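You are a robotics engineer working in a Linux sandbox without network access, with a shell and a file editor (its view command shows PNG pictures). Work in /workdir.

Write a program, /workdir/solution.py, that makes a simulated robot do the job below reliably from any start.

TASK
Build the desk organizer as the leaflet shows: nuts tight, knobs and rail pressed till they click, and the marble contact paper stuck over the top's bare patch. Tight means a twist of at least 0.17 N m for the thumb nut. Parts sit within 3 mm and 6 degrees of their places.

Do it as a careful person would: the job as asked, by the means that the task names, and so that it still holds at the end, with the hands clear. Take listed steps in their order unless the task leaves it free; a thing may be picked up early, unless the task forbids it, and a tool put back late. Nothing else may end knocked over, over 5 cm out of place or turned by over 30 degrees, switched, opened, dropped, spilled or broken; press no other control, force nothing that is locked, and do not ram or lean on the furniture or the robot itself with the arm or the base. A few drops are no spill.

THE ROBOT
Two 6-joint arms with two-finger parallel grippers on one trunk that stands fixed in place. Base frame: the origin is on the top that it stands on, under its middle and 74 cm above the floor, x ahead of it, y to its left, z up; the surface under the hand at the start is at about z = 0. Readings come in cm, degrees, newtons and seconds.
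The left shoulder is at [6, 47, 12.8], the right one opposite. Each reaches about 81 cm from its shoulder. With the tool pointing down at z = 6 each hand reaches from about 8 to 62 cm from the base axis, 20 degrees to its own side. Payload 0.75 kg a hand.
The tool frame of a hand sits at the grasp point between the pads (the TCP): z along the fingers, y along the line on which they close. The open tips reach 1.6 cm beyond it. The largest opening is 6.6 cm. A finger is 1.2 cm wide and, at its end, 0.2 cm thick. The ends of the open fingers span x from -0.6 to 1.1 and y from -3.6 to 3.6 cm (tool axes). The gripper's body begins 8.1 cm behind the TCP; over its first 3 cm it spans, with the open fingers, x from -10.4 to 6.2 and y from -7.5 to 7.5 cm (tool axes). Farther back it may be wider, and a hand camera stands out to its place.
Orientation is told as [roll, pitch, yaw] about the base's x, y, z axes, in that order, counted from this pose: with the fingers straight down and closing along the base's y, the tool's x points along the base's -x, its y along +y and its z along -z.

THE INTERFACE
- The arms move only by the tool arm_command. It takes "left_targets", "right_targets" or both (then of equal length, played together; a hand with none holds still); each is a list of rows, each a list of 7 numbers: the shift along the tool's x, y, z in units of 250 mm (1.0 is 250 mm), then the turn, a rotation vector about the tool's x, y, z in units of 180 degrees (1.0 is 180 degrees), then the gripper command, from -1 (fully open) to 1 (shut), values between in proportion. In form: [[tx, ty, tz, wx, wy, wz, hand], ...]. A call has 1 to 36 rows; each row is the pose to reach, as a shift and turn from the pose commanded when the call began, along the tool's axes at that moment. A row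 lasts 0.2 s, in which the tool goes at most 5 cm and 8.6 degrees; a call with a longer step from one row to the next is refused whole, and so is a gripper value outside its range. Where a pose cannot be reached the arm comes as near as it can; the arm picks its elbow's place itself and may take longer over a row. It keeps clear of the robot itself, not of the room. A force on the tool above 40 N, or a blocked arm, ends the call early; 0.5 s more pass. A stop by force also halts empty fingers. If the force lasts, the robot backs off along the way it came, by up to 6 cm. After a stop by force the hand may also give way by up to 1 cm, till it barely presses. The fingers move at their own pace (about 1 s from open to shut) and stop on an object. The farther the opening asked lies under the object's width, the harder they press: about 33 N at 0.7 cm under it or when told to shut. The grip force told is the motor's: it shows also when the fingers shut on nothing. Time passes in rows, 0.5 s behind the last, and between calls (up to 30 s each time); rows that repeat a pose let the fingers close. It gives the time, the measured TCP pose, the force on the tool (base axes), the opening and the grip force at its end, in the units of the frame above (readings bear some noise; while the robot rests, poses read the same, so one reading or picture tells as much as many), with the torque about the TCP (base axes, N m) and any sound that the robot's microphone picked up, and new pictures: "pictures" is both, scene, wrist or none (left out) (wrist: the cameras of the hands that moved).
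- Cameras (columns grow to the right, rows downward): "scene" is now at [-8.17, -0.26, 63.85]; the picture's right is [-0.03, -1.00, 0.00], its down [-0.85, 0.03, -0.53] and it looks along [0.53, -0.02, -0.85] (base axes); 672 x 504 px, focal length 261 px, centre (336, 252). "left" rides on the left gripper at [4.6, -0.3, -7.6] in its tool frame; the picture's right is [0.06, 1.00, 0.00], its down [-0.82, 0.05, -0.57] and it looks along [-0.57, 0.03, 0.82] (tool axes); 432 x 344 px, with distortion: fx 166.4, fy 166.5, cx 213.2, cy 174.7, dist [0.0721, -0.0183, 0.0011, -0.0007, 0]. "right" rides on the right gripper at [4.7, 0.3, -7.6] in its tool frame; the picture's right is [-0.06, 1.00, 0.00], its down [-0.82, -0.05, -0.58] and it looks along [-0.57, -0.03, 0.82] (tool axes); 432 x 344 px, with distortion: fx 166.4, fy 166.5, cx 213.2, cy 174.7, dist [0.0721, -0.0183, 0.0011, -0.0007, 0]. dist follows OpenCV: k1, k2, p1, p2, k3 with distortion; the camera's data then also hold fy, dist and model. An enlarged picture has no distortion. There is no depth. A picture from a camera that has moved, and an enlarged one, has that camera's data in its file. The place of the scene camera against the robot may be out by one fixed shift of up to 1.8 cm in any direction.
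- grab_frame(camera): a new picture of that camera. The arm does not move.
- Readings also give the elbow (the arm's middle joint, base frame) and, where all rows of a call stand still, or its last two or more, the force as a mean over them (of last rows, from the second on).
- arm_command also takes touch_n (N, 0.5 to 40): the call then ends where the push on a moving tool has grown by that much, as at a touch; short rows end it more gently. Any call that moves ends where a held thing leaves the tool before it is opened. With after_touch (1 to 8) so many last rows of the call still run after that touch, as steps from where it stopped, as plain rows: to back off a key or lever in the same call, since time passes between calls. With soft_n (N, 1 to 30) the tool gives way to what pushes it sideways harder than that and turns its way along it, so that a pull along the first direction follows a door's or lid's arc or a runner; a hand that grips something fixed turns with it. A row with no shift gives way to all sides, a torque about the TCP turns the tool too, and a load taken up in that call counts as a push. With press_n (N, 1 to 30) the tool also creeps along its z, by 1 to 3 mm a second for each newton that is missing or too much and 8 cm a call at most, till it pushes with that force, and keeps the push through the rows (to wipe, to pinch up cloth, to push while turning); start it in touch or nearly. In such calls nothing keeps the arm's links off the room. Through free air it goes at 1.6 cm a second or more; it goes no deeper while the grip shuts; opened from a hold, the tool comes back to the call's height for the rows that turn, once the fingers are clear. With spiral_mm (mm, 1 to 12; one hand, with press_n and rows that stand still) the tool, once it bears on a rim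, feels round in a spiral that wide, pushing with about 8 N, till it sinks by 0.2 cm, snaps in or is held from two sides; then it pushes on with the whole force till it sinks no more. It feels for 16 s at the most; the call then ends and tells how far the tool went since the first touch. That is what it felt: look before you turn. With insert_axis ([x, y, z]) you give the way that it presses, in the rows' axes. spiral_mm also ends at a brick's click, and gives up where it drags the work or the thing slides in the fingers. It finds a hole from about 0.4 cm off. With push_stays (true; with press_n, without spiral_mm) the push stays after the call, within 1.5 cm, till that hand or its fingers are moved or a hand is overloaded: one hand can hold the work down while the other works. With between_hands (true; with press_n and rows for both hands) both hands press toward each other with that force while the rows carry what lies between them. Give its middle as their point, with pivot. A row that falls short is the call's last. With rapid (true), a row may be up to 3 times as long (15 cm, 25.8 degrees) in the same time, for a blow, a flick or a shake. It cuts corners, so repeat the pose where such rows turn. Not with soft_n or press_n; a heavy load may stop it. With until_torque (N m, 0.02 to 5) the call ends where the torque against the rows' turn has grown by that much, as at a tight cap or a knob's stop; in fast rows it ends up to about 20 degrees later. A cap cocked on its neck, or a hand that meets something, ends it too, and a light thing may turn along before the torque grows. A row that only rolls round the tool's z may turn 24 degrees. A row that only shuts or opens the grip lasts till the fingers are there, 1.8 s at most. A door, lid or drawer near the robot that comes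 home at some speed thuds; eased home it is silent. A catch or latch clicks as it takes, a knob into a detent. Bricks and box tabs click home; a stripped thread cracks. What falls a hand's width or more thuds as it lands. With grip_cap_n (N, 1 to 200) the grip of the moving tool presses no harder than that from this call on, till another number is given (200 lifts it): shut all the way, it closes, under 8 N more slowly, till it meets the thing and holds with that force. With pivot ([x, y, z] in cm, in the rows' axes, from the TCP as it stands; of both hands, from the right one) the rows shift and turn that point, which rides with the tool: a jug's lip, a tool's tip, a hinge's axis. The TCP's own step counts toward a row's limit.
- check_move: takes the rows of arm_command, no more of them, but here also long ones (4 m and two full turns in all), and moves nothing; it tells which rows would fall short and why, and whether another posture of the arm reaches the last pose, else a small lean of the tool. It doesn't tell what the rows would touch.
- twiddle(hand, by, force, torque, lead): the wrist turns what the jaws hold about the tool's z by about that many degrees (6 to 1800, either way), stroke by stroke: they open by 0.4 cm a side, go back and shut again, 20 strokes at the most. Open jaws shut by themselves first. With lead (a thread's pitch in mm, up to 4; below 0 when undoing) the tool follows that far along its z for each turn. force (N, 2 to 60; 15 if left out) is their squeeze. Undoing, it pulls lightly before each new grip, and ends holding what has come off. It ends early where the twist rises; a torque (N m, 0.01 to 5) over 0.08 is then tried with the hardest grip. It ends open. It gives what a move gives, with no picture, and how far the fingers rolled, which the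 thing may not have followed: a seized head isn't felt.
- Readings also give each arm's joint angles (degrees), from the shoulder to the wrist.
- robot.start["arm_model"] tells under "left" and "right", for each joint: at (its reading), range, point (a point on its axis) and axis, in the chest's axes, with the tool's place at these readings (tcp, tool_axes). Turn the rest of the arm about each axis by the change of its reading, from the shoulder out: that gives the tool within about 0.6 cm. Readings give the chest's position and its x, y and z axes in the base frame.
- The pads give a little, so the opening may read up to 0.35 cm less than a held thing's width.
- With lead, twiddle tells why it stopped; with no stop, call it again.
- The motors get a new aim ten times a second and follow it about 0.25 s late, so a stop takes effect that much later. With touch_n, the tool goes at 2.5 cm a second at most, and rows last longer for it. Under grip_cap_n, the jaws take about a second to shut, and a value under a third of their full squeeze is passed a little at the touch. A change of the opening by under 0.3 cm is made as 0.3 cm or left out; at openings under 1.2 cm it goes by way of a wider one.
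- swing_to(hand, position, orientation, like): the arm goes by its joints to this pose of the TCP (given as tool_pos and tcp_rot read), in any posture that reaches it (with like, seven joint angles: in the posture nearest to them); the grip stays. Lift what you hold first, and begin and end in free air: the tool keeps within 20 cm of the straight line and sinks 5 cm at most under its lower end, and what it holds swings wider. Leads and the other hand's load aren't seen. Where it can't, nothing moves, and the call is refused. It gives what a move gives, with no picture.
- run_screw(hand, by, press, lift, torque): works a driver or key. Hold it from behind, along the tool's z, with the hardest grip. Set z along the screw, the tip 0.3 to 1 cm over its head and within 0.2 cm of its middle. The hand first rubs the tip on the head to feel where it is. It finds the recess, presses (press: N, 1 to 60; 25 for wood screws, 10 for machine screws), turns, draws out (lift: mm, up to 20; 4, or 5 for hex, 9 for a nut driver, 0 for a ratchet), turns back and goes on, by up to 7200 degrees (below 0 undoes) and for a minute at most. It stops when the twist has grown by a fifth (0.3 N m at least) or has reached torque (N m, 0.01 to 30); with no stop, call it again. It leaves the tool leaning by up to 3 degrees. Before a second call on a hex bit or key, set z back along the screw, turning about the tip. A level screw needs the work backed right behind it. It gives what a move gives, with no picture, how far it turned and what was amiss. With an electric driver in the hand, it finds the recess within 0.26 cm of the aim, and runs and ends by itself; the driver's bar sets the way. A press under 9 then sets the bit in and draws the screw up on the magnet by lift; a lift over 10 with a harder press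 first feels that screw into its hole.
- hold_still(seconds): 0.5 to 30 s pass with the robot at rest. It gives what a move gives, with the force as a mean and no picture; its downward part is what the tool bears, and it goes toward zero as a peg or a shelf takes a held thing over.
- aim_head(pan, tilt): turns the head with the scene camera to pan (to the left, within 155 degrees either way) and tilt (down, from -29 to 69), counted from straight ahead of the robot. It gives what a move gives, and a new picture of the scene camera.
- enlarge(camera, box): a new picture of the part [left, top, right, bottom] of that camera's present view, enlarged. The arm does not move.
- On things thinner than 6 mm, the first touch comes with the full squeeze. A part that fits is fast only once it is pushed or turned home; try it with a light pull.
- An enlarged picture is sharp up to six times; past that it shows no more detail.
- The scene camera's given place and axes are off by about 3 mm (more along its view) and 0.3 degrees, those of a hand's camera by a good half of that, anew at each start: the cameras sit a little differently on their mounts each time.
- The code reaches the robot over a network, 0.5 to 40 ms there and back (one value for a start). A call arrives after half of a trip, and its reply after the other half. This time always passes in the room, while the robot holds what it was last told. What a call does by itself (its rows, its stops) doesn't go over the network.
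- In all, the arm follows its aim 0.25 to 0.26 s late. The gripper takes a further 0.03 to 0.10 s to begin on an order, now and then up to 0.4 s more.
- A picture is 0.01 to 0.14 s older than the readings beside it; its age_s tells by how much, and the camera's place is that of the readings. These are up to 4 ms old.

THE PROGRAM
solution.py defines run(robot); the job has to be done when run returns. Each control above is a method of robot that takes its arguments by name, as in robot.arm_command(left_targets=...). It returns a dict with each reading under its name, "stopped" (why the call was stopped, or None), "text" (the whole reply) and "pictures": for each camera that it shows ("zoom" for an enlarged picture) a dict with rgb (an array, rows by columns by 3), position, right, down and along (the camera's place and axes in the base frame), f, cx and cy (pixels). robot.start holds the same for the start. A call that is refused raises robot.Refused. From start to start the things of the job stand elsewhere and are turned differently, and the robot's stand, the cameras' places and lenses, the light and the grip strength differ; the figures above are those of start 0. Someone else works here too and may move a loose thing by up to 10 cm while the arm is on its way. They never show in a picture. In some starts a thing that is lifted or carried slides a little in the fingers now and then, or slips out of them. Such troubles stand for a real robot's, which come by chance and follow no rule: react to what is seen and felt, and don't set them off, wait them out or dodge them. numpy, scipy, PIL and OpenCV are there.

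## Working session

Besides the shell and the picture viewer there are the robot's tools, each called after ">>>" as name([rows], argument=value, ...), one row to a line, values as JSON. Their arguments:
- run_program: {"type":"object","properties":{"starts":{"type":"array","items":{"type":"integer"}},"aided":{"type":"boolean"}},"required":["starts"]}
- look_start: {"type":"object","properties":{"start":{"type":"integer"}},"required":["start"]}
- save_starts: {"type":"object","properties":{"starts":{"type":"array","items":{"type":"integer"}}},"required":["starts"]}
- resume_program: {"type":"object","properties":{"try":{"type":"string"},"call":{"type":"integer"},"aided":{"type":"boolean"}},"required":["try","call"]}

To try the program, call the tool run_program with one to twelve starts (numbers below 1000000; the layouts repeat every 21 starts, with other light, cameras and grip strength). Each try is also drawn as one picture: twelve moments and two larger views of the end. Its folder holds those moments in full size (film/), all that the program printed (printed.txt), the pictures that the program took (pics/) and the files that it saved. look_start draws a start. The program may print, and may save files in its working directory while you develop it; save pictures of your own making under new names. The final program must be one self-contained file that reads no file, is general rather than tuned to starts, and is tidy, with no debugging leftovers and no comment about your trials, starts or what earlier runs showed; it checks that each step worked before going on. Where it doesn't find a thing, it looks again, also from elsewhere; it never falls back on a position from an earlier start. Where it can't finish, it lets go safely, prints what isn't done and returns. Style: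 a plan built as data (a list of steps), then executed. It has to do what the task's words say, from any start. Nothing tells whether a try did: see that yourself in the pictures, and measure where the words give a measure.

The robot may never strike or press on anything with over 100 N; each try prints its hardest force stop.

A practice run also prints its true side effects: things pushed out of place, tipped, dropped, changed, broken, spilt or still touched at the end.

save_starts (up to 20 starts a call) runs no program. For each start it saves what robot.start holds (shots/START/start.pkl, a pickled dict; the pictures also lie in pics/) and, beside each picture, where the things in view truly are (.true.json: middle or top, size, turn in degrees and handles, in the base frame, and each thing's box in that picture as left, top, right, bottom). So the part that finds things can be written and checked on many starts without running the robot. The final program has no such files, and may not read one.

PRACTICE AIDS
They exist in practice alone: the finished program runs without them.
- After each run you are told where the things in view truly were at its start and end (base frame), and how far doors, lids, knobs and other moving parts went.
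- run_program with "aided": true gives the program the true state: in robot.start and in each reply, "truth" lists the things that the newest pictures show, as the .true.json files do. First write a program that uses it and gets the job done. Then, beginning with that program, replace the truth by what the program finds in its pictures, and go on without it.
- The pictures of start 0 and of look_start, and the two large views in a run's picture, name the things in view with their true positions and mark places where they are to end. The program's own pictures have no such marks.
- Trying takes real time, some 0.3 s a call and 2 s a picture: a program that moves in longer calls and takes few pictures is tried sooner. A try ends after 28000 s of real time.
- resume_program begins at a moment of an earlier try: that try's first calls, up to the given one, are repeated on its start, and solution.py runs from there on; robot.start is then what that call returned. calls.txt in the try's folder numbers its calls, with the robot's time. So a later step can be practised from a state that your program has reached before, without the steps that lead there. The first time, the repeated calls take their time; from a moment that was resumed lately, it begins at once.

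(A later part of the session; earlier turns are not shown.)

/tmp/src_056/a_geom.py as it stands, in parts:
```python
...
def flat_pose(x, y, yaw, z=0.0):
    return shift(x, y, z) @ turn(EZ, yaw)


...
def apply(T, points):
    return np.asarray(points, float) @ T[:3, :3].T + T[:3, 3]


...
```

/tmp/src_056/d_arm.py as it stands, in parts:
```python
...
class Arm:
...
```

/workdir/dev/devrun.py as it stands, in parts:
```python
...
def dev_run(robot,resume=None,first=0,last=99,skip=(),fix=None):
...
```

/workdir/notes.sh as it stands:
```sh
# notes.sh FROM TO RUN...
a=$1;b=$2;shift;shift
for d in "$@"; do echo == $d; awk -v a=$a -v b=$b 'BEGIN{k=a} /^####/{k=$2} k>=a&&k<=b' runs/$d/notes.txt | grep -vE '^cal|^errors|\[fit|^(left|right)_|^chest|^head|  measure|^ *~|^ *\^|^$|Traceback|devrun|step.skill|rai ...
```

>>> run_program(starts=[42,43,46,48,50,51,53,55,57,58,59,60], aided=true)

```text
start 42: the program ran to its end; ended at 1524 s after 1184 calls; force stops 0; side effects: none; picture: runs/056_start42/film.png
truly, at the start (base frame, cm): organizer base middle [32.0, 0.7, 4.2], turned -87.0 degrees; short upright middle [27.4, 40.1, 3.6], turned -81.0 degrees; short upright middle [29.4, 27.7, 3.6], turned -81.0 degrees; short upright middle [32.9, 34.6, 3.6], turned -81.0 degrees; back panel middle [37.5, 35.4, 3.6], turned -81.0 degrees; top panel middle [42.0, 36.1, 6.6], turned -81.0 degrees; little drawer middle [48.3, -28.7, 4.9], turned 103.0 degrees; little drawer middle [32.0, -45.2, 4.9], turned -179.0 degrees; tall cup middle [16.0, -27.1, 4.5], turned -104.0 degrees; short cup middle [8.9, -7.8, 2.3], turned -84.0 degrees; marble contact paper middle [35.8, -26.8, 6.0], turned -98.0 degrees; thumb nut middle [22.2, -8.1, 1.1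], turned 173.0 degrees; thumb nut middle [63.0, -26.9, 1.1], turned 103.0 degrees; drawer knob middle [53.0, 30.0, 1.3], turned 25.0 degrees; drawer knob middle [19.3, 10.4, 1.3], turned 72.0 degrees; brass rail middle [49.3, -5.3, 2.1], turned 46.0 degrees
truly, at the end (base frame, cm): organizer base middle [30.3, 1.9, 4.2], turned -91.0 degrees; short upright middle [29.8, -2.7, 3.8], turned 179.0 degrees; short upright middle [30.1, 13.3, 3.8], turned 179.0 degrees; short upright middle [30.0, 5.3, 3.8], turned -1.0 degrees; back panel middle [35.3, 5.2, 3.8], turned 89.0 degrees; top panel middle [30.4, 5.3, 7.0], turned -91.0 degrees; little drawer middle [30.1, 1.2, 4.0], turned -91.0 degrees; little drawer middle [30.3, 9.3, 4.0], turned -91.0 degrees; tall cup middle [33.0, -10.8, 5.6], turned -120.0 degrees; short cup middle [27.2, -10.6, 3.3], turned -146.0 degrees; marble contact paper middle [29.5, 5.3, 7.4], turned -91.0 degrees; thumb nut middle [30.6, 15.5, 8.4], turned 8.0 degrees; thumb nut middle [30.1, -4.9, 8.4], turned -153.0 degrees; drawer knob middle [24.7, 1.2, 4.0], turned -91.0 degrees; drawer knob middle [24.8, 9.5, 4.0], turned 88.0 degrees; brass rail middle [35.0, 5.2, 8.8], turned 89.0 degrees
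saved end call 1184 t 1523.7
real 3247 cpu 154

start 43: the program ran to its end; ended at 1515 s after 1178 calls; force stops 0; side effects: none; picture: runs/056_start43/film.png
truly, at the start (base frame, cm): organizer base middle [22.9, 2.7, 4.2], turned -12.0 degrees; short upright middle [24.3, 39.0, 3.6], turned -82.0 degrees; short upright middle [26.0, 26.6, 3.6], turned -82.0 degrees; short upright middle [29.7, 33.4, 3.6], turned -82.0 degrees; back panel middle [34.3, 34.0, 3.6], turned -82.0 degrees; top panel middle [38.8, 34.7, 6.6], turned -82.0 degrees; little drawer middle [57.3, -35.6, 4.9], turned -36.0 degrees; little drawer middle [49.2, -16.8, 4.9], turned 100.0 degrees; tall cup middle [13.6, -23.3, 4.5], turned 164.0 degrees; short cup middle [29.6, -42.3, 2.3], turned -6.0 degrees; marble contact paper middle [36.6, -23.1, 6.0], turned -96.0 degrees; thumb nut middle [20.5, -43.3, 1.1], turned 21.0 degrees; thumb nut middle [38.6, -42.3, 1.1], turned 145.0 degrees; drawer knob middle [20.2, -16.5, 1.3], turned -84.0 degrees; drawer knob middle [25.0, 16.9, 1.3], turned -5.0 degrees; brass rail middle [50.3, 24.1, 2.1], turned 96.0 degrees
truly, at the end (base frame, cm): organizer base middle [28.4, 1.2, 4.2], turned -90.0 degrees; short upright middle [27.9, 12.6, 3.8], turned -180.0 degrees; short upright middle [28.0, -3.5, 3.8], turned -180.0 degrees; back panel middle [33.4, 4.5, 3.8], turned 90.0 degrees; top panel middle [28.4, 4.6, 7.0], turned -90.0 degrees; little drawer middle [28.3, 0.5, 4.0], turned -90.0 degrees; little drawer middle [28.2, 8.5, 4.0], turned -90.0 degrees; tall cup middle [31.4, -11.3, 5.5], turned 135.0 degrees; short cup middle [25.5, -11.3, 3.3], turned -160.0 degrees; marble contact paper middle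 [27.4, 4.5, 7.4], turned -90.0 degrees; thumb nut middle [28.4, -5.6, 8.4], turned 67.0 degrees; thumb nut middle [28.4, 14.8, 8.4], turned 179.0 degrees; drawer knob middle [22.8, 0.5, 4.0], turned -90.0 degrees; drawer knob middle [22.8, 8.5, 4.0], turned 90.0 degrees; brass rail middle [33.0, 4.6, 8.8], turned 90.0 degrees; kraft bag middle [42.8, 62.5, 6.4]
fit the back panel FAILED the back sits 4 mm and 7 degrees off its place call 305
saved end call 1178 t 1514.6
real 2701 cpu 162

start 46: the program ran to its end; ended at 1511 s after 1202 calls; force stops 0; side effects: none; picture: runs/056_start46/film.png
truly, at the start (base frame, cm): organizer base middle [32.2, -10.7, 4.2], turned -90.0 degrees; short upright middle [14.6, 26.1, 3.6], turned -66.0 degrees; short upright middle [19.8, 14.6, 3.6], turned -66.0 degrees; short upright middle [21.4, 22.2, 3.6], turned -66.0 degrees; back panel middle [25.6, 24.2, 3.6], turned -66.0 degrees; top panel middle [29.7, 26.1, 6.6], turned -66.0 degrees; little drawer middle [47.6, -34.3, 4.9], turned 77.0 degrees; little drawer middle [48.8, -46.7, 4.9], turned -143.0 degrees; tall cup middle [36.1, -54.0, 4.5], turned 13.0 degrees; short cup middle [20.4, 0.2, 2.3], turned 36.0 degrees; marble contact paper middle [35.6, -37.2, 6.0], turned -92.0 degrees; thumb nut middle [25.6, -42.4, 1.1], turned -57.0 degrees; thumb nut middle [18.3, -11.1, 1.1], turned 89.0 degrees; drawer knob middle [50.9, 10.5, 1.3], turned -81.0 degrees; brass rail middle [54.1, -5.2, 2.1], turned -84.0 degrees; fittings block middle [45.8, -8.0, 0.9], turned -90.0 degrees
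truly, at the end (base frame, cm): organizer base middle [32.8, -10.9, 4.2], turned -91.0 degrees; short upright middle [32.4, -7.4, 3.8], turned 179.0 degrees; short upright middle [32.2, -15.5, 3.8], turned 179.0 degrees; back panel middle [37.8, -7.6, 3.8], turned -91.0 degrees; top panel middle [32.9, -7.4, 7.0], turned -91.0 degrees; little drawer middle [32.6, -11.6, 4.0], turned -91.0 degrees; little drawer middle [32.7, -3.5, 4.0], turned -92.0 degrees; tall cup middle [35.3, -23.5, 5.6], turned 57.0 degrees; short cup middle [29.7, -23.2, 3.3], turned 6.0 degrees; marble contact paper middle [32.0, -7.4, 7.4], turned -92.0 degrees; thumb nut middle [33.1, 2.7, 8.4], turned -148.0 degrees; thumb nut middle [32.6, -17.7, 8.4], turned 72.0 degrees; drawer knob middle [27.1, -11.5, 4.0], turned -91.0 degrees; drawer knob middle [27.3, -3.4, 4.0], turned -92.0 degrees; brass rail middle [37.5, -7.5, 8.8], turned -91.0 degrees; kraft bag middle [42.8, 52.5, 6.4]
fit the back panel FAILED the back is not where it was call 252
lay the top on FAILED the top is not where it was call 345
start the left nut FAILED the nut did not find its way in call 435
saved end call 1202 t 1510.3
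real 2860 cpu 195

start 48: the program ran to its end; ended at 1406 s after 1044 calls; force stops 0; side effects: none; picture: runs/056_start48/film.png
truly, at the start (base frame, cm): organizer base middle [31.6, -6.2, 4.2], turned 94.0 degrees; short upright middle [24.8, 31.6, 3.6], turned -85.0 degrees; short upright middle [26.0, 19.1, 3.6], turned -85.0 degrees; short upright middle [30.0, 25.8, 3.6], turned -85.0 degrees; back panel middle [34.5, 26.2, 3.6], turned -85.0 degrees; top panel middle [39.1, 26.7, 6.6], turned -85.0 degrees; little drawer middle [48.5, -29.2, 4.9], turned -50.0 degrees; little drawer middle [59.7, -40.0, 4.9], turned -4.0 degrees; tall cup middle [23.2, -46.6, 4.5], turned -151.0 degrees; short cup middle [48.3, -49.1, 2.3], turned 6.0 degrees; marble contact paper middle [36.6, -32.6, 6.0], turned -95.0 degrees; thumb nut middle [37.8, -45.7, 1.1], turned 144.0 degrees; thumb nut middle [25.9, -32.1, 1.1], turned 9.0 degrees; drawer knob middle [44.3, 14.4, 1.3], turned -84.0 degrees; drawer knob middle [52.8, -4.3, 1.3], turned 74.0 degrees; brass rail middle [18.8, -4.4, 2.1], turned 69.0 degrees
truly, at the end (base frame, cm): organizer base middle [33.7, -4.2, 4.2], turned -90.0 degrees; short upright middle [33.3, -0.8, 3.8], turned 0.0 degrees; short upright middle [33.4, 7.3, 3.8], turned 180.0 degrees; short upright middle [33.3, -8.8, 3.8], turned 180.0 degrees; back panel middle [39.1, -0.8, 3.8], turned 90.0 degrees; top panel middle [33.8, -0.7, 7.0], turned -91.0 degrees; little drawer middle [33.7, 3.3, 4.0], turned -91.0 degrees; little drawer middle [33.6, -4.8, 4.0], turned -91.0 degrees; tall cup middle [23.2, -46.6, 4.5], turned -151.0 degrees; short cup middle [48.3, -49.1, 2.3], turned 6.0 degrees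; marble contact paper middle [32.8, -0.7, 7.5], turned -91.0 degrees; thumb nut middle [33.7, -11.0, 8.4], turned 129.0 degrees; thumb nut middle [33.9, 9.4, 8.4], turned -110.0 degrees; drawer knob middle [28.2, 3.4, 4.0], turned -91.0 degrees; drawer knob middle [54.5, -11.6, 1.3], turned -43.0 degrees; brass rail middle [38.4, -0.7, 8.8], turned 90.0 degrees
press the left knob in FAILED the knob is not where it was call 950
press the right knob in FAILED the knob cannot be put out of the way call 1005
press the right knob in FAILED the knob cannot be put out of the way call 1011
press the right knob in FAILED the knob cannot be put out of the way call 1017
press the right knob in FAILED the knob cannot be put out of the way call 1023
press the right knob in FAILED the knob cannot be put out of the way call 1029
press the right knob in FAILED the knob cannot be put out of the way call 1035
press the right knob in FAILED the knob cannot be put out of the way call 1041
NOT DONE 15 press the right knob in
saved end call 1044 t 1326.3
real 2699 cpu 272

start 50: the program ran to its end; ended at 1606 s after 1249 calls; force stops 0; side effects: none; picture: runs/056_start50/film.png
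truly, at the start (base frame, cm): organizer base middle [33.1, 0.4, 4.2], turned -94.0 degrees; short upright middle [35.6, 42.3, 3.6], turned -114.0 degrees; short upright middle [30.4, 30.8, 3.6], turned -114.0 degrees; short upright middle [37.2, 34.7, 3.6], turned -114.0 degrees; back panel middle [41.4, 32.8, 3.6], turned -114.0 degrees; top panel middle [45.6, 30.9, 6.6], turned -114.0 degrees; little drawer middle [45.2, -14.8, 4.9], turned 96.0 degrees; little drawer middle [59.3, -37.6, 4.9], turned -40.0 degrees; tall cup middle [60.7, -24.4, 4.5], turned -94.0 degrees; short cup middle [28.1, -41.6, 2.3], turned -17.0 degrees; marble contact paper middle [30.9, -28.5, 6.0], turned -62.0 degrees; thumb nut middle [16.7, 1.3, 1.1], turned 66.0 degrees; thumb nut middle [39.4, -41.7, 1.1], turned 127.0 degrees; drawer knob middle [21.7, 22.0, 1.3], turned 115.0 degrees; drawer knob middle [22.2, -3.4, 1.3], turned 79.0 degrees; brass rail middle [51.2, -2.2, 2.1], turned -115.0 degrees
truly, at the end (base frame, cm): organizer base middle [33.2, -0.2, 4.2], turned -94.0 degrees; short upright middle [33.5, 11.2, 3.8], turned -4.0 degrees; short upright middle [33.0, 3.2, 3.8], turned -4.0 degrees; short upright middle [32.4, -4.8, 3.8], turned 176.0 degrees; back panel middle [38.4, 2.8, 3.8], turned 86.0 degrees; top panel middle [33.4, 3.1, 7.0], turned -94.0 degrees; little drawer middle [33.6, 7.2, 4.0], turned -94.0 degrees; little drawer middle [33.0, -0.8, 4.0], turned -95.0 degrees; tall cup middle [35.1, -13.0, 5.5], turned 159.0 degrees; short cup middle [29.2, -12.5, 3.3], turned 9.0 degrees; marble contact paper middle [32.5, 3.2, 7.4], turned -94.0 degrees; thumb nut middle [34.2, 13.3, 8.4], turned -11.0 degrees; thumb nut middle [32.7, -7.0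, 8.4], turned 169.0 degrees; drawer knob middle [27.5, -0.3, 4.0], turned -95.0 degrees; drawer knob middle [28.1, 7.6, 4.0], turned -94.0 degrees; brass rail middle [38.0, 2.8, 8.8], turned -94.0 degrees
fit the back panel FAILED the back sits 8 mm and 1 degrees off its place call 265
fit the back panel FAILED the back sits 7 mm and 4 degrees off its place call 318
press the right knob in FAILED the knob did not find its way in call 1133
saved end call 1249 t 1605.3
real 3004 cpu 165

start 51: the program ran to its end; ended at 1482 s after 1086 calls; force stops 0; side effects: none; picture: runs/056_start51/film.png
truly, at the start (base frame, cm): organizer base middle [25.0, 3.5, 4.2], turned -106.0 degrees; short upright middle [34.3, 42.2, 3.6], turned -91.0 degrees; short upright middle [34.1, 29.6, 3.6], turned -91.0 degrees; short upright middle [38.8, 35.8, 3.6], turned -91.0 degrees; back panel middle [43.4, 35.8, 3.6], turned -91.0 degrees; top panel middle [48.0, 35.7, 6.6], turned -91.0 degrees; little drawer middle [59.3, -30.2, 4.9], turned -61.0 degrees; little drawer middle [40.4, -44.5, 4.9], turned -179.0 degrees; tall cup middle [31.4, -45.2, 4.5], turned -122.0 degrees; short cup middle [31.8, -26.5, 2.3], turned 83.0 degrees; marble contact paper middle [43.6, -25.8, 6.0], turned -87.0 degrees; thumb nut middle [21.7, -22.7, 1.1], turned 73.0 degrees; thumb nut middle [15.9, -24.7, 1.1], turned 141.0 degrees; drawer knob middle [52.2, -3.1, 1.3], turned 137.0 degrees; drawer knob middle [54.1, 23.5, 1.3], turned 43.0 degrees; brass rail middle [45.7, 17.1, 2.1], turned 176.0 degrees
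truly, at the end (base frame, cm): organizer base middle [24.9, 3.5, 4.2], turned -104.0 degrees; short upright middle [23.4, -0.9, 3.8], turned 166.0 degrees; short upright middle [27.3, 14.6, 3.8], turned -14.0 degrees; short upright middle [25.4, 6.9, 3.8], turned -14.0 degrees; back panel middle [30.6, 5.6, 3.8], turned 76.0 degrees; top panel middle [25.8, 6.8, 7.0], turned -104.0 degrees; little drawer middle [26.6, 10.8, 4.0], turned -104.0 degrees; little drawer middle [24.6, 2.9, 4.0], turned -104.0 degrees; tall cup middle [24.8, -9.4, 5.5], turned -62.0 degrees; short cup middle [19.0, -7.9, 3.3], turned -96.0 degrees; marble contact paper middle [24.9, 7.0, 7.4], turned -104.0 degrees; thumb nut middle [28.3, 16.7, 8.4], turned 27.0 degrees; thumb nut middle [23.3, -3.1, 8.4], turned 106.0 degrees; drawer knob middle [19.3, 4.2, 4.0], turned 76.0 degrees; drawer knob middle [21.4, 12.2, 4.0], turned -104.0 degrees; brass rail middle [30.3, 5.7, 8.8], turned 76.0 degrees
lay the top on FAILED the top sits 4 mm and 3 degrees off its place call 280
lay the top on FAILED the top sits 4 mm and 3 degrees off its place call 301
saved end call 1086 t 1482.0
real 2632 cpu 159

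start 53: the program ran to its end; ended at 958 s after 753 calls; force stops 0; side effects: none; picture: runs/056_start53/film.png
truly, at the start (base frame, cm): organizer base middle [17.2, 11.0, 4.2], turned -90.0 degrees; short upright middle [33.3, 36.2, 3.6], turned -76.0 degrees; short upright middle [36.4, 23.9, 3.6], turned -76.0 degrees; short upright middle [39.3, 31.2, 3.6], turned -76.0 degrees; back panel middle [43.8, 32.3, 3.6], turned -76.0 degrees; top panel middle [48.2, 33.4, 6.6], turned -76.0 degrees; little drawer middle [50.1, -32.3, 4.9], turned -9.0 degrees; little drawer middle [48.6, -11.2, 4.9], turned 1.0 degrees; tall cup middle [58.1, -20.1, 4.5], turned -169.0 degrees; short cup middle [39.5, -14.0, 2.3], turned 83.0 degrees; marble contact paper middle [38.5, -29.1, 6.0], turned -90.0 degrees; thumb nut middle [31.9, -22.9, 1.1], turned 165.0 degrees; thumb nut middle [37.9, -41.4, 1.1], turned 159.0 degrees; drawer knob middle [49.5, -16.3, 1.3], turned -141.0 degrees; drawer knob middle [39.6, -7.2, 1.3], turned 155.0 degrees; brass rail middle [37.5, 10.7, 0.4], turned 144.0 degrees
truly, at the end (base frame, cm): organizer base middle [17.6, 11.7, 4.2], turned -93.0 degrees; short upright middle [16.9, 7.1, 3.8], turned 177.0 degrees; short upright middle [17.8, 23.0, 3.8], turned 177.0 degrees; short upright middle [17.4, 15.1, 3.8], turned -3.0 degrees; back panel middle [23.1, 14.7, 3.8], turned -93.0 degrees; top panel middle [17.7, 15.2, 7.0], turned -93.0 degrees; little drawer middle [50.1, -32.3, 4.9], turned -9.0 degrees; little drawer middle [48.6, -11.2, 4.9], turned 1.0 degrees; tall cup middle [58.1, -20.1, 4.5], turned -169.0 degrees; short cup middle [39.5, -14.0, 2.3], turned 83.0 degrees; marble contact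 paper middle [38.5, -29.1, 6.0], turned -90.0 degrees; thumb nut middle [17.2, 4.9, 8.5], turned -62.0 degrees; thumb nut middle [18.4, 25.3, 8.4], turned -169.0 degrees; drawer knob middle [49.5, -16.3, 1.3], turned -141.0 degrees; drawer knob middle [39.6, -7.2, 1.3], turned 155.0 degrees; brass rail middle [37.5, 10.7, 0.4], turned 144.0 degrees
fit the back panel FAILED the back sits 7 mm and 3 degrees off its place call 229
start the left nut FAILED the nut is not where it was call 340
tighten the nuts FAILED the fingers came off the nut call 648
tighten the nuts FAILED the nut is out of reach call 668
tighten the nuts FAILED the nut is out of reach call 686
tighten the nuts FAILED the nut is out of reach call 700
tighten the nuts FAILED the nut is out of reach call 714
tighten the nuts FAILED the nut is out of reach call 732
tighten the nuts FAILED the nut is out of reach call 747
NOT DONE 9 tighten the nuts
saved end call 753 t 957.8
real 2029 cpu 138

start 55: the program ran to its end; ended at 1749 s after 1343 calls; force stops 0; side effects: none; picture: runs/056_start55/film.png
truly, at the start (base frame, cm): organizer base middle [28.0, 1.7, 4.2], turned -90.0 degrees; short upright middle [32.2, 39.8, 3.6], turned -98.0 degrees; short upright middle [30.5, 27.3, 3.6], turned -98.0 degrees; short upright middle [35.9, 32.9, 3.6], turned -98.0 degrees; back panel middle [40.5, 32.3, 3.6], turned -98.0 degrees; top panel middle [45.0, 31.7, 6.6], turned -98.0 degrees; little drawer middle [37.7, -43.3, 4.9], turned 107.0 degrees; little drawer middle [57.5, -21.7, 4.9], turned -156.0 degrees; tall cup middle [18.9, -28.2, 4.5], turned -131.0 degrees; short cup middle [23.2, -45.0, 2.3], turned 3.0 degrees; marble contact paper middle [39.3, -28.7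, 6.0], turned -81.0 degrees; thumb nut middle [27.4, -17.7, 1.1], turned -162.0 degrees; thumb nut middle [21.1, -35.9, 1.1], turned 21.0 degrees; drawer knob middle [44.6, -9.1, 1.3], turned -157.0 degrees; drawer knob middle [43.2, -13.7, 1.3], turned 177.0 degrees; brass rail middle [46.8, 0.6, 2.1], turned -115.0 degrees
truly, at the end (base frame, cm): organizer base middle [28.6, 1.8, 4.2], turned -90.0 degrees; short upright middle [28.3, -3.3, 3.8], turned 180.0 degrees; short upright middle [28.3, 13.2, 3.8], turned 180.0 degrees; short upright middle [28.3, 4.7, 3.8], turned 0.0 degrees; back panel middle [34.0, 5.1, 3.8], turned 90.0 degrees; top panel middle [28.7, 5.2, 7.1], turned -90.0 degrees; little drawer middle [28.6, 9.1, 4.0], turned -90.0 degrees; little drawer middle [23.2, 34.8, 4.9], turned 140.0 degrees; tall cup middle [18.9, -28.2, 4.5], turned -131.0 degrees; short cup middle [23.2, -45.0, 2.3], turned 3.0 degrees; marble contact paper middle [27.8, 5.2, 7.5], turned -91.0 degrees; thumb nut middle [28.7, 15.4, 8.4], turned -31.0 degrees; thumb nut middle [28.6, -5.0, 8.6], turned -155.0 degrees; drawer knob middle [44.6, -9.1, 1.3], turned -157.0 degrees; drawer knob middle [43.2, -13.7, 1.3], turned 177.0 degrees; brass rail middle [33.3, 5.2, 8.8], turned -90.0 degrees
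fit the back panel FAILED the back sits 6 mm and 7 degrees off its place call 238
fit the back panel FAILED the back sits 6 mm and 7 degrees off its place call 285
fit the back panel FAILED the back sits 6 mm and 7 degrees off its place call 333
lay the top on FAILED the top sits 4 mm and 3 degrees off its place call 421
lay the top on FAILED the top sits 4 mm and 3 degrees off its place call 442
lay the top on FAILED the top sits 4 mm and 3 degrees off its place call 463
lay the top on FAILED the top sits 4 mm and 3 degrees off its place call 484
lay the top on FAILED the top sits 4 mm and 3 degrees off its place call 505
slide the right drawer in FAILED the drawer caught on its bay call 1124
slide the right drawer in FAILED the drawer caught on its bay call 1149
slide the right drawer in FAILED the drawer caught on its bay call 1171
slide the right drawer in FAILED the drawer caught on its bay call 1209
slide the right drawer in FAILED the drawer caught on its bay call 1248
slide the right drawer in FAILED the drawer caught on its bay call 1302
slide the right drawer in FAILED the drawer caught on its bay call 1324
NOT DONE 13 slide the right drawer in
saved end call 1343 t 1748.6
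real 3193 cpu 184

start 57: the program ran to its end; ended at 1250 s after 1099 calls; force stops 0; side effects: none; picture: runs/056_start57/film.png
truly, at the start (base frame, cm): organizer base middle [26.4, -4.1, 4.2], turned -90.0 degrees; short upright middle [20.8, 31.7, 3.6], turned -81.0 degrees; short upright middle [22.8, 19.3, 3.6], turned -81.0 degrees; short upright middle [26.4, 26.2, 3.6], turned -81.0 degrees; back panel middle [30.9, 26.9, 3.6], turned -81.0 degrees; top panel middle [35.4, 27.7, 6.6], turned -81.0 degrees; little drawer middle [9.7, -22.8, 4.9], turned -147.0 degrees; little drawer middle [35.6, -50.3, 4.9], turned -129.0 degrees; tall cup middle [20.5, -32.0, 4.5], turned -31.0 degrees; short cup middle [25.8, -24.5, 2.3], turned -174.0 degrees; marble contact paper middle [38.1, -29.4, 6.0], turned -98.0 degrees; thumb nut middle [24.7, -51.1, 1.1], turned 3.0 degrees; thumb nut middle [11.4, -0.6, 1.1], turned -110.0 degrees; drawer knob middle [49.0, -10.5, 1.3], turned 103.0 degrees; drawer knob middle [35.5, 0.7, 1.3], turned -132.0 degrees; brass rail middle [42.2, 9.8, 2.1], turned 164.0 degrees
truly, at the end (base frame, cm): organizer base middle [26.6, -4.5, 4.2], turned -91.0 degrees; short upright middle [26.3, -1.1, 3.8], turned -1.0 degrees; short upright middle [26.4, 6.9, 3.8], turned 179.0 degrees; short upright middle [26.1, -9.1, 3.8], turned 179.0 degrees; back panel middle [31.6, -1.2, 3.8], turned 89.0 degrees; top panel middle [26.7, -1.1, 7.0], turned -91.0 degrees; little drawer middle [26.6, 2.9, 4.0], turned -91.0 degrees; little drawer middle [38.7, -44.0, 5.7], turned -128.0 degrees; tall cup middle [20.5, -32.0, 4.5], turned -31.0 degrees; short cup middle [25.8, -24.5, 2.3], turned -174.0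 degrees; marble contact paper middle [25.8, -1.0, 7.4], turned -91.0 degrees; thumb nut middle [26.5, -11.3, 8.4], turned 76.0 degrees; thumb nut middle [26.9, 9.1, 8.4], turned 133.0 degrees; drawer knob middle [49.0, -10.5, 1.3], turned 103.0 degrees; drawer knob middle [35.5, 0.7, 1.3], turned -132.0 degrees; brass rail middle [31.3, -1.2, 8.8], turned 89.0 degrees
slide the left drawer in FAILED the right arm was stopped: stopped in row 9 (right hand): the held thing left the tool; the commanded pose is  call 764
slide the left drawer in FAILED the drawer is not where it was call 803
slide the left drawer in FAILED the right arm was stopped: stopped in row 4 (right hand): the held thing left the tool; the commanded pose is  call 816
slide the right drawer in FAILED the drawer is not where it was call 914
slide the right drawer in FAILED the drawer is not where it was call 940
slide the right drawer in FAILED no drawer is in sight and within reach call 977
slide the right drawer in FAILED the drawer is not where it was call 1013
slide the right drawer in FAILED no drawer is in sight and within reach call 1020
slide the right drawer in FAILED the drawer is not where it was call 1056
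slide the right drawer in FAILED the drawer is not where it was call 1094
NOT DONE 13 slide the right drawer in
saved end call 1099 t 1250.2
real 2514 cpu 254

start 58: the program ran to its end; ended at 376 s after 166 calls; force stops 0; side effects: none; picture: runs/056_start58/film.png
truly, at the start (base frame, cm): organizer base middle [22.9, 0.6, 4.2], turned 86.0 degrees; short upright middle [26.5, 40.6, 3.6], turned -85.0 degrees; short upright middle [27.6, 28.1, 3.6], turned -85.0 degrees; short upright middle [31.6, 34.7, 3.6], turned -85.0 degrees; back panel middle [36.2, 35.1, 3.6], turned -85.0 degrees; top panel middle [40.8, 35.5, 6.6], turned -85.0 degrees; little drawer middle [37.9, -14.6, 4.9], turned -38.0 degrees; little drawer middle [43.5, -40.9, 4.9], turned 155.0 degrees; tall cup middle [0.8, -12.6, 4.5], turned 65.0 degrees; short cup middle [11.1, -7.8, 2.3], turned 89.0 degrees; marble contact paper middle [26.0, -31.0, 6.0], turned -75.0 degrees; thumb nut middle [19.2, -45.5, 1.1], turned -43.0 degrees; thumb nut middle [44.1, -31.1, 1.1], turned 135.0 degrees; drawer knob middle [35.8, -26.6, 1.3], turned 156.0 degrees; drawer knob middle [18.6, -20.7, 1.3], turned -148.0 degrees; brass rail middle [40.3, 12.1, 2.1], turned -90.0 degrees
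truly, at the end (base frame, cm): organizer base middle [22.9, 0.6, 4.2], turned 86.0 degrees; short upright middle [26.5, 40.6, 3.6], turned -85.0 degrees; short upright middle [27.6, 28.1, 3.6], turned -85.0 degrees; short upright middle [31.6, 34.7, 3.6], turned -85.0 degrees; back panel middle [36.2, 35.1, 3.6], turned -85.0 degrees; top panel middle [40.8, 35.5, 6.6], turned -85.0 degrees; little drawer middle [37.9, -14.6, 4.9], turned -38.0 degrees; little drawer middle [43.5, -40.9, 4.9], turned 155.0 degrees; tall cup middle [0.8, -12.6, 4.5], turned 65.0 degrees; short cup middle [8.3, -31.4, 2.3], turned -47.0 degrees; marble contact paper middle [26.0, -31.0, 6.0], turned -75.0 degrees; thumb nut middle [19.2, -45.5, 1.1], turned -43.0 degrees; thumb nut middle [44.1, -31.1, 1.1], turned 135.0 degrees; drawer knob middle [39.9, -30.0, 1.3], turned 110.0 degrees; drawer knob middle [18.6, -20.7, 1.3], turned -148.0 degrees; brass rail middle [40.3, 12.1, 2.1], turned -90.0 degrees
set out the base FAILED the drawer cannot be put out of the way call 126
set out the base FAILED the drawer cannot be put out of the way call 133
set out the base FAILED the drawer cannot be put out of the way call 139
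set out the base FAILED the drawer cannot be put out of the way call 145
set out the base FAILED the drawer cannot be put out of the way call 151
set out the base FAILED the drawer cannot be put out of the way call 157
set out the base FAILED the drawer cannot be put out of the way call 163
NOT DONE 1 set out the base
saved end call 166 t 191.4
real 1565 cpu 855

start 59: the program ran to its end; ended at 1776 s after 1321 calls; force stops 0; side effects: none; picture: runs/056_start59/film.png
truly, at the start (base frame, cm): organizer base middle [21.0, 0.2, 4.2], turned 102.0 degrees; short upright middle [23.0, 39.9, 3.6], turned -90.0 degrees; short upright middle [23.1, 27.3, 3.6], turned -90.0 degrees; short upright middle [27.7, 33.6, 3.6], turned -90.0 degrees; back panel middle [32.3, 33.7, 3.6], turned -90.0 degrees; top panel middle [36.9, 33.7, 6.6], turned -90.0 degrees; little drawer middle [52.8, -31.9, 4.9], turned -79.0 degrees; little drawer middle [20.9, -43.4, 4.9], turned -60.0 degrees; tall cup middle [6.4, -22.6, 4.5], turned 43.0 degrees; short cup middle [27.0, -29.7, 2.3], turned -140.0 degrees; marble contact paper middle [40.5, -28.0, 6.0], turned -108.0 degrees; thumb nut middle [34.8, -49.3, 1.1], turned -122.0 degrees; thumb nut middle [45.8, -13.5, 1.1], turned 52.0 degrees; drawer knob middle [41.3, -14.3, 1.3], turned 90.0 degrees; drawer knob middle [46.7, 15.3, 1.3], turned 41.0 degrees; brass rail middle [40.5, 0.0, 2.1], turned 92.0 degrees
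truly, at the end (base frame, cm): organizer base middle [34.4, 3.1, 4.2], turned -88.0 degrees; short upright middle [34.2, -1.5, 3.8], turned -178.0 degrees; short upright middle [33.5, 14.5, 3.8], turned -178.0 degrees; short upright middle [33.8, 6.5, 3.8], turned 2.0 degrees; back panel middle [39.6, 6.7, 3.8], turned 92.0 degrees; top panel middle [34.3, 6.6, 7.0], turned -88.0 degrees; little drawer middle [33.9, 10.6, 4.0], turned -88.0 degrees; little drawer middle [34.3, 2.5, 4.0], turned -88.0 degrees; tall cup middle [6.4, -22.6, 4.5], turned 43.0 degrees; short cup middle [27.0, -29.7, 2.3], turned -140.0 degrees; marble contact paper middle [33.3, 6.5, 7.4], turned -88.0 degrees; thumb nut middle [34.7, -3.7, 8.4], turned -104.0 degrees; thumb nut middle [33.8, 16.7, 8.4], turned 31.0 degrees; drawer knob middle [23.6, -42.0, 1.3], turned -78.0 degrees; drawer knob middle [28.5, 10.4, 4.0], turned 92.0 degrees; brass rail middle [38.9, 6.8, 8.8], turned 92.0 degrees
set out the base FAILED the left arm was stopped: stopped in row 19 (left hand): the held thing left the tool; the commanded pose is n call 84
fit the back panel FAILED the back sits 6 mm and 5 degrees off its place call 286
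fit the back panel FAILED the back sits 6 mm and 6 degrees off its place call 335
start the right nut FAILED the nut did not find its way in call 589
press the right knob in FAILED the right arm was stopped: it fell short call 1184
press the right knob in FAILED the knob or its seat is not to be seen call 1200
press the right knob in FAILED the knob or its seat is not to be seen call 1214
press the right knob in FAILED the knob did not click call 1277
press the right knob in FAILED no knob is in sight and within reach call 1297
press the right knob in FAILED the knob cannot be put out of the way call 1314
press the right knob in FAILED the knob cannot be put out of the way call 1318
NOT DONE 15 press the right knob in
saved end call 1321 t 1745.1
real 3331 cpu 243

start 60: the program ran to its end; ended at 1555 s after 1212 calls; force stops 0; side effects: none; picture: runs/056_start60/film.png
truly, at the start (base frame, cm): organizer base middle [22.6, 6.2, 4.2], turned -129.0 degrees; short upright middle [25.9, 42.3, 3.6], turned -92.0 degrees; short upright middle [25.5, 29.7, 3.6], turned -92.0 degrees; short upright middle [30.3, 35.8, 3.6], turned -92.0 degrees; back panel middle [34.9, 35.7, 3.6], turned -92.0 degrees; top panel middle [39.5, 35.6, 6.6], turned -92.0 degrees; little drawer middle [25.3, -31.1, 4.9], turned 100.0 degrees; little drawer middle [54.3, -37.3, 4.9], turned -28.0 degrees; tall cup middle [60.1, -26.8, 4.5], turned -174.0 degrees; short cup middle [32.5, -42.1, 2.3], turned 102.0 degrees; marble contact paper middle [35.3, -27.5, 6.0], turned -103.0 degrees; thumb nut middle [16.1, -16.1, 1.1], turned -44.0 degrees; thumb nut middle [16.6, -31.4, 1.1], turned -158.0 degrees; drawer knob middle [48.9, 28.4, 1.3], turned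 -61.0 degrees; drawer knob middle [17.2, -21.9, 1.3], turned 133.0 degrees; brass rail middle [49.0, -20.3, 2.1], turned 131.0 degrees
truly, at the end (base frame, cm): organizer base middle [30.3, 3.0, 4.2], turned -92.0 degrees; short upright middle [29.7, -1.6, 3.8], turned 178.0 degrees; short upright middle [30.2, 14.4, 3.8], turned 179.0 degrees; short upright middle [30.0, 6.4, 3.8], turned -2.0 degrees; top panel middle [30.4, 6.5, 7.0], turned -92.0 degrees; little drawer middle [30.2, 2.3, 4.0], turned -92.0 degrees; little drawer middle [30.4, 10.5, 4.0], turned -92.0 degrees; tall cup middle [32.9, -9.5, 5.6], turned 78.0 degrees; short cup middle [27.0, -9.4, 3.3], turned 130.0 degrees; marble contact paper middle [29.4, 6.4, 7.4], turned -92.0 degrees; thumb nut middle [30.7, 16.6, 8.4], turned -107.0 degrees; thumb nut middle [30.1, -3.8, 8.4], turned -146.0 degrees; drawer knob middle [24.9, 10.7, 4.0], turned 88.0 degrees; drawer knob middle [24.7, 2.4, 4.0], turned 88.0 degrees; brass rail middle [35.2, 6.2, 9.1], turned -93.0 degrees; kraft bag middle [42.8, 62.5, 6.4]
press the rail in FAILED the rail did not click call 779
press the rail in FAILED the rail did not click call 803
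press the rail in FAILED the rail did not click call 827
press the rail in FAILED the rail did not click call 852
press the rail in FAILED the rail did not click call 876
press the rail in FAILED the rail did not click call 903
press the rail in FAILED the rail did not click call 930
NOT DONE 11 press the rail in
saved end call 1212 t 1554.4
real 2825 cpu 158
```

```bash
cd /workdir; for d in runs/056_*; do echo -n "${d#runs/056_start} " && ( (sh notes.sh 5 5 ${d#runs/} | grep -E ' seen|sits|TRUE back|^leg' | awk '/^leg/{l=$4" "$6} /seen/{s=$0} /sits /{printf "%s %s %s", l, s, $0} /sits2/{printf "%s",$0} /TRUE/{print}' ) | sed 's/TRUE [a-z]*//g;s/sits2* back/S/g;s/tilt/t/g;s/seen//;s/yaw [-0-9]*//g;s/\[[0-9., ]*,[0-9., ]*\]//g'); done | cut -c1-170
```

```text
42   [-2.9 5. 4.1]  t 3 
left .0   [.37 -.03 . -1.2 .1 -.22]  S [.18 -.08 3.8] .97  [-3.4 4.9 3.8]  t 0 
43 left .0   [-.12 .16 -. -1.92 .41 .3]  S [.55 -.18 8.35] .98 S [.39 .12 7.19] .85left .0  seen [-.12 .16 -. -1.92 .41 .3] d_arm.Trouble: the back sits 4 mm and 7 degree
left .0   [.09 .08 -.02 -1.22 .17 .19]  S [.15 -.19 4.97] .98  [-3.3 4.9 3.8]  t 0 
46   [-33.9 -9.3 3.6]  t 2 
left .0   [-.24 .17 -.06 -1.56 -.23 -.62]  S [.19 -.06 1.03] .98  [-3.4 5. 3.8]  t 2 
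48 left .11   [.13 .07 -.02 -1.54 -.08 .2]  S [.11 -.15 3.9] .98  [-3.39 5.04 3.8]  t 2 
50 left .0   [.19 .06 .09 -1.36 .08 -.07]  S [.46 .05 6.36] .98 S [.83 -.11 1.2] .97left .0  seen [.19 .06 .09 -1.36 .08 -.07] d_arm.Trouble: the back sits 8 mm and 1 deg
left .11   [.02 -. .03 -1.61 -.5 .04]  S [.52 -.03 6.42] .97 S [.73 -.14 3.67] .97left .11  seen [.02 -. .03 -1.61 -.5 .04] d_arm.Trouble: the back sits 7 mm and 4 degree
  [-4.15 4.92 4.3]  t 2 
right .11   [.39 -.02 .09 1.16 -.96 -.09]  S [.12 -.05 1.75] .97  [-3.26 4.94 3.8]  t 0 
51 left .0   [.19 .06 .26 -1.62 .04 .48]  S [.12 -.15 4.33] .97  [-3.39 4.93 3.8]  t 0 
53 left .0   [-. -.22 .01 2.14 .52 -.4]  S [.53 -.22 8.87] .98 S [.68 .03 2.86] .86left .0  seen [-. -.22 .01 2.14 .52 -.4] d_arm.Trouble: the back sits 7 mm and 3 degree
left .11   [-.4 -.05 .05 1.6 -.25 -.01]  S [.17 -.1 4.78] .98  [-3.47 4.88 3.8]  t 0 
55 left .0   [.17 .16 .04 -2.39 .14 .52]  S [.65 -.19 6.62] .98 S [.59 -.14 7.26] .96left .0  seen [.17 .16 .04 -2.39 .14 .52] d_arm.Trouble: the back sits 6 mm and 7 deg
left .0   [.21 .16 .01 -1.95 -.01 .17]  S [.66 -.2 6.65] .98 S [.6 -.13 7.01] .97left .0  seen [.21 .16 .01 -1.95 -.01 .17] d_arm.Trouble: the back sits 6 mm and 7 degree
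right .11   [.44 -.03 .08 1.69 .33 -.09]  S [.65 -.2 6.75] .98 S [.59 -.12 6.91] .98right .11  seen [.44 -.03 .08 1.69 .33 -.09] d_arm.Trouble: the back sits 6 mm and 7 d
left .44   [-.07 -.17 .03 2.3 -.26 -.]  S [.27 -.15 3.87] .98  [-3.3 5. 3.8]  t 3 
57 left .0   [.04 -.04 .19 -1.86 .47 .33]  S [.07 -.18 3.4] .98  [-3.39 4.94 3.8]  t 0 
58 59 left .0   [-.07 -.16 .02 1.62 .43 .26]  S [.49 .02 6.18] .98 S [.61 -.08 5.03] .98left .0  seen [-.07 -.16 .02 1.62 .43 .26] d_arm.Trouble: the back sits 6 mm and 5
left .0   [-.02 .14 .05 -1.5 -.02 .12]  S [.6 -.13 6.11] .98 S [.55 -.05 5.97] .97left .0  seen [-.02 .14 .05 -1.5 -.02 .12] d_arm.Trouble: the back sits 6 mm and 6 degre
right .44   [.27 -.06 .04 2.04 .63 -.12]  S [.12 -.03 3.02] .97  [-3.39 4.94 3.8]  t 2 
60 left .0   [.02 -.05 .16 1.52 -.34 -.02]  S [.15 -.18 5.5] .98  [-3.49 4.94 3.8]  t 0 
```

```bash
cd /workdir; grep "#### [567] " runs/056_start48/notes.txt; cat > solution.py <<'E'
import sys;sys.path.insert(0,'/workdir/dev')
from devrun import *
import d_arm
def tb(desk,tag):
    tr=desk.robot.grab_frame(camera='scene')['truth']
    B=[t for t in tr if t['name']=='organizer base'][0];B=flat_pose(*B['centre'][:2],B['yaw'])
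    print(tag,desk.robot.t,[(t['name'][:3],*np.round(apply(inv(B),t['centre']),2).tolist(),t['tilt']) for t in tr if t['name'] in('back panel','top panel')],[t['tilt'] for t in tr if 'upright' in t['name']])
def run(robot):
    def fix(desk):
        for k in range(3):
            tb(desk,'wait');desk.robot.hold_still(seconds=20)
        play=d_arm.Arm.play
        def p(self,*a,**k):
            r=play(self,*a,**k);tb(desk,self.name[0]+sys._getframe(2).f_code.co_name);return r
        d_arm.Arm.play=p
    dev_run(robot,resume='/workdir/runs/056_start48/s6.pkl',first=6,last=6,fix=fix)
E
```

```text
#### 5 fit the back panel call 244 t 330.4 real 810 cpu 123
#### 6 lay the top on call 292 t 388.7 real 890 cpu 126
#### 7 start the left nut call 339 t 447.4 real 986 cpu 131
```

```bash
cd /workdir; sh notes.sh 11 11 056_start60 | cut -c1-130 | head -48; sh notes.sh 14 15 056_start48 | grep -E "leg|park|gone|tried|TRUE|Trouble" | cut -c1-150 | head -14
```

```text
== 056_start60
#### 11 press the rail in call 723 t 918.1 real 1790 cpu 108
leg rail True right .73 .44 [43.45 36.44 75.97 -32.77 73.1 106.24] [56.36 36.16 63.22 17.92 57.39 -36.56] []
 gripped rail .45 [. -.09 .19 -.1 -.22 -.09]
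 seen [-.25 -.05 1.68 1.17 .66 .33]
 lined [.02 .07 .07 -.35 -.15 -.26]
 seen [-.05 .13 .95 .56 -.26 -.04]
 lined [.01 .1 .08 -.29 -.02 -.13]
 feel [.27 . .63]
 feel [-.11 -.16 .48]
 feel [-.19 -.02 .28]
 feel [-.19 -.02 .28]
 press 6 [34.84 6.68 11.49] [-5.3, -9.0, 4.9] 
 press 10 [34.99 6.69 11.5] [3.4, 4.2, 13.7] 
 sits rail [.18 .27 5.48] .96
reach rail left .04 [52.95 28.81 67.91 4.8 81.54 51.95] []
 press 7 [35.19 6.46 12.61] [.9, -1.2, 5.9] 
 press 12 [35.17 6.46 12.58] [-.2, -.1, 13.3] 
 press 16 [35.17 6.46 12.57] [3.5, -3.1, 19.0] 
 press 20 [35.17 6.46 12.56] [-4.2, 5.1, 18.9] 
 press 23 [35.16 6.44 12.52] [2.8, -4.1, 25.7] 
 press 26 [35.15 6.44 12.51] [-5.1, 8.8, 22.8] 
 press 29 [35.23 6.45 12.52] [6.1, -7.9, 34.4] 
d_arm.Trouble: the rail did not click
 TRUE rail [-3.46 4.58 9.1] yaw -1 tilt 4 [6.7, 11.5]
 sits rail [.24 .33 6.63] .93
reach rail left .25 [55.4 28.47 68.17 1.05 82.31 -126.06] []
 press 7 [34.44 6.56 12.56] [-1.2, .4, 7.9] 
 press 12 [34.45 6.54 12.52] [-.2, .3, 15.5] 
 press 16 [34.47 6.53 12.5] [.2, -.5, 19.7] 
 press 20 [34.47 6.53 12.52] [-5.2, 6.9, 21.2] 
 press 23 [34.48 6.51 12.51] [-6.6, 8.7, 21.7] 
 press 26 [34.47 6.51 12.51] [-5.2, 8.8, 20.7] 
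 press 29 [34.48 6.5 12.51] [-3.5, 4.7, 26.6] 
d_arm.Trouble: the rail did not click
 TRUE rail [-3.46 4.58 9.1] yaw -1 tilt 4 [6.7, 11.5]
 sits rail [.23 .3 6.26] .91
reach rail left .33 [47.68 16.94 88.88 19.77 56.71 38.77] []
 press 7 [34.98 7.23 12.5] [-2.9, 3.0, 7.4] 
 press 12 [35. 7.22 12.48] [1.2, -1.1, 14.5] 
 press 16 [34.98 7.21 12.45] [-3.8, 2.7, 15.4] 
 press 20 [34.98 7.2 12.43] [.2, -.4, 22.5] 
 press 23 [34.98 7.2 12.42] [-4.5, 3.6, 20.4] 
 press 26 [34.98 7.2 12.41] [.8, -.9, 27.7] 
 press 29 [34.98 7.2 12.41] [.5, -.3, 29.0] 
d_arm.Trouble: the rail did not click
 TRUE rail [-3.46 4.58 9.1] yaw -1 tilt 4 [6.7, 11.5]
 sits rail [.22 .37 7.07] .94
leg knob True right 3.49 1.0 [33.75 43.25 73.43 49.84 37.42 -76.09] [82.97 40.1 76.42 -49.82 66.65 -75.61] []
 tried knob .38 [54.99 -11.29 2.] [('knob', .4), ('knob', .68), ('knob', .5), ('knob', .95), ('knob', .3), ('knob', .62)]
d_arm.Trouble: the knob is not where it was
 TRUE knob [-18.5 10.6 1.3] yaw 6 tilt 0 [.0, 2.6]
leg knob True left 4.38 1.34 [21.81 42.42 79.34 52.73 77.49 -116.48] [78.98 27.98 95.26 -45.96 58.63 -72.71] []
 TRUE knob [-7.6 -5.5 4.] yaw -1 tilt 90 [2.7, 5.2]
 TRUE knob [7.4 20.8 1.3] yaw 47 tilt 180 [.0, 2.6]
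 park(desk, part, [(desk.base.pose, [21, 12, 30]), (part.pose, [3, 3, 3])], RIGHTING[kind], turns)
d_arm.Trouble: the knob cannot be put out of the way
 TRUE knob [-7.6 -5.5 4.] yaw -1 tilt 90 [2.7, 5.2]
 TRUE knob [7.4 20.8 1.3] yaw 47 tilt 180 [.0, 2.6]
 park(desk, part, [(desk.base.pose, [21, 12, 30]), (part.pose, [3, 3, 3])], RIGHTING[kind], turns)
d_arm.Trouble: the knob cannot be put out of the way
 TRUE knob [-7.6 -5.5 4.] yaw -1 tilt 90 [2.7, 5.2]
```

>>> resume_program(try="056_start48", call=292, aided=true)

```text
start 48: the program ran to its end; ended at 509 s after 75 calls; force stops 0; side effects: none; picture: runs/057_start48/film.png
truly, at the start (base frame, cm): organizer base middle [31.6, -6.2, 4.2], turned 94.0 degrees; short upright middle [24.8, 31.6, 3.6], turned -85.0 degrees; short upright middle [26.0, 19.1, 3.6], turned -85.0 degrees; short upright middle [30.0, 25.8, 3.6], turned -85.0 degrees; back panel middle [34.5, 26.2, 3.6], turned -85.0 degrees; top panel middle [39.1, 26.7, 6.6], turned -85.0 degrees; little drawer middle [48.5, -29.2, 4.9], turned -50.0 degrees; little drawer middle [59.7, -40.0, 4.9], turned -4.0 degrees; tall cup middle [23.2, -46.6, 4.5], turned -151.0 degrees; short cup middle [48.3, -49.1, 2.3], turned 6.0 degrees; marble contact paper middle [36.6, -32.6, 6.0], turned -95.0 degrees; thumb nut middle [37.8, -45.7, 1.1], turned 144.0 degrees; thumb nut middle [25.9, -32.1, 1.1], turned 9.0 degrees; drawer knob middle [44.3, 14.4, 1.3], turned -84.0 degrees; drawer knob middle [52.8, -4.3, 1.3], turned 74.0 degrees; brass rail middle [18.8, -4.4, 2.1], turned 69.0 degrees
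truly, at the end (base frame, cm): organizer base middle [33.5, -4.4, 4.2], turned -91.0 degrees; short upright middle [33.1, -1.0, 3.8], turned -1.0 degrees; short upright middle [33.3, 7.0, 3.8], turned 179.0 degrees; short upright middle [32.9, -9.0, 3.8], turned 179.0 degrees; back panel middle [38.9, -1.1, 3.8], turned 89.0 degrees; top panel middle [33.6, -1.0, 7.0], turned -91.0 degrees; little drawer middle [48.5, -29.2, 4.9], turned -50.0 degrees; little drawer middle [59.7, -40.0, 4.9], turned -4.0 degrees; tall cup middle [23.2, -46.6, 4.5], turned -151.0 degrees; short cup middle [48.3, -49.1, 2.3], turned 6.0 degrees; marble contact paper middle [36.6, -32.6, 6.0], turned -95.0 degrees; thumb nut middle [37.8, -45.7, 1.1], turned 144.0 degrees; thumb nut middle [25.9, -32.1, 1.1], turned 9.0 degrees; drawer knob middle [44.3, 14.4, 1.3], turned -84.0 degrees; drawer knob middle [52.8, -4.3, 1.3], turned 74.0 degrees; brass rail middle [18.8, -4.4, 2.1], turned 69.0 degrees
wait 0 [('bac', -3.39, 5.04, 3.8, 2), ('top', -31.19, 5.06, 6.6, 90)] [0, 0, 0]
wait 409.5 [('bac', -3.39, 5.04, 3.8, 2), ('top', -31.19, 5.06, 6.6, 90)] [0, 0, 0]
wait 430.0 [('bac', -3.39, 5.04, 3.8, 2), ('top', -31.19, 5.06, 6.6, 90)] [0, 0, 0]
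lapproach 456.3 [('bac', -3.39, 5.04, 3.8, 2), ('top', -31.19, 5.06, 6.6, 90)] [0, 0, 0]
lpick 458.0 [('bac', -3.39, 5.04, 3.8, 2), ('top', -31.19, 5.06, 6.6, 89)] [0, 0, 0]
lpick 458.9 [('bac', -3.39, 5.04, 3.8, 2), ('top', -31.19, 5.16, 6.6, 89)] [0, 0, 0]
lpick 459.8 [('bac', -3.39, 5.04, 3.8, 2), ('top', -31.09, 5.16, 6.6, 89)] [0, 0, 0]
lpick 462.5 [('bac', -3.39, 5.04, 3.8, 2), ('top', -30.18, 4.57, 8.9, 90)] [0, 0, 0]
lapproach 466.5 [('bac', -3.39, 5.04, 3.8, 2), ('top', -2.99, -0.55, 11.5, 12)] [0, 0, 0]
lfit_top 467.4 [('bac', -3.39, 5.04, 3.8, 2), ('top', -3.0, -0.25, 10.0, 9)] [0, 0, 0]
rwatch 471.2 [('bac', -3.39, 5.04, 3.8, 2), ('top', -3.0, -0.15, 9.9, 9)] [0, 0, 0]
lline_up 472.4 [('bac', -3.39, 5.04, 3.8, 2), ('top', -3.19, -0.36, 9.2, 9)] [0, 0, 0]
lline_up 473.3 [('bac', -3.39, 5.04, 3.8, 2), ('top', -3.5, -0.06, 8.9, 9)] [0, 0, 0]
lline_up 474.2 [('bac', -3.39, 5.04, 3.8, 2), ('top', -3.4, 0.04, 9.1, 8)] [0, 0, 0]
lline_up 475.1 [('bac', -3.39, 5.04, 3.8, 2), ('top', -3.4, 0.04, 9.1, 8)] [0, 0, 0]
lline_up 476.1 [('bac', -3.39, 5.04, 3.8, 2), ('top', -3.4, 0.04, 9.1, 8)] [0, 0, 0]
lline_up 477.3 [('bac', -3.39, 5.04, 3.8, 2), ('top', -3.4, -0.06, 9.1, 8)] [0, 0, 0]
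lline_up 478.2 [('bac', -3.39, 5.04, 3.8, 2), ('top', -3.4, -0.06, 9.1, 8)] [0, 0, 0]
lline_up 479.2 [('bac', -3.39, 5.04, 3.8, 2), ('top', -3.3, -0.06, 9.1, 8)] [0, 0, 0]
lfit_top 482.0 [('bac', -3.39, 5.04, 3.8, 3), ('top', -3.3, -0.06, 8.0, 9)] [0, 0, 0]
llet_go 485.4 [('bac', -3.39, 5.04, 3.8, 3), ('top', -3.4, 0.04, 7.0, 0)] [0, 0, 0]
rretire 488.7 [('bac', -3.39, 5.04, 3.8, 3), ('top', -3.4, 0.04, 7.0, 0)] [0, 0, 0]
lretire 493.4 [('bac', -3.39, 5.04, 3.8, 3), ('top', -3.4, 0.04, 7.0, 0)] [0, 0, 0]
rapproach 497.7 [('bac', -3.39, 5.04, 3.8, 3), ('top', -3.4, 0.04, 7.0, 0)] [0, 0, 0]
rdab 504.7 [('bac', -3.39, 5.14, 3.8, 5), ('top', -3.4, 0.04, 7.0, 0)] [0, 0, 0]
rretire 508.8 [('bac', -3.39, 5.34, 3.8, 10), ('top', -3.4, 0.04, 7.0, 0)] [0, 0, 0]
saved end call 367 t 508.8
real 109 cpu 6
```

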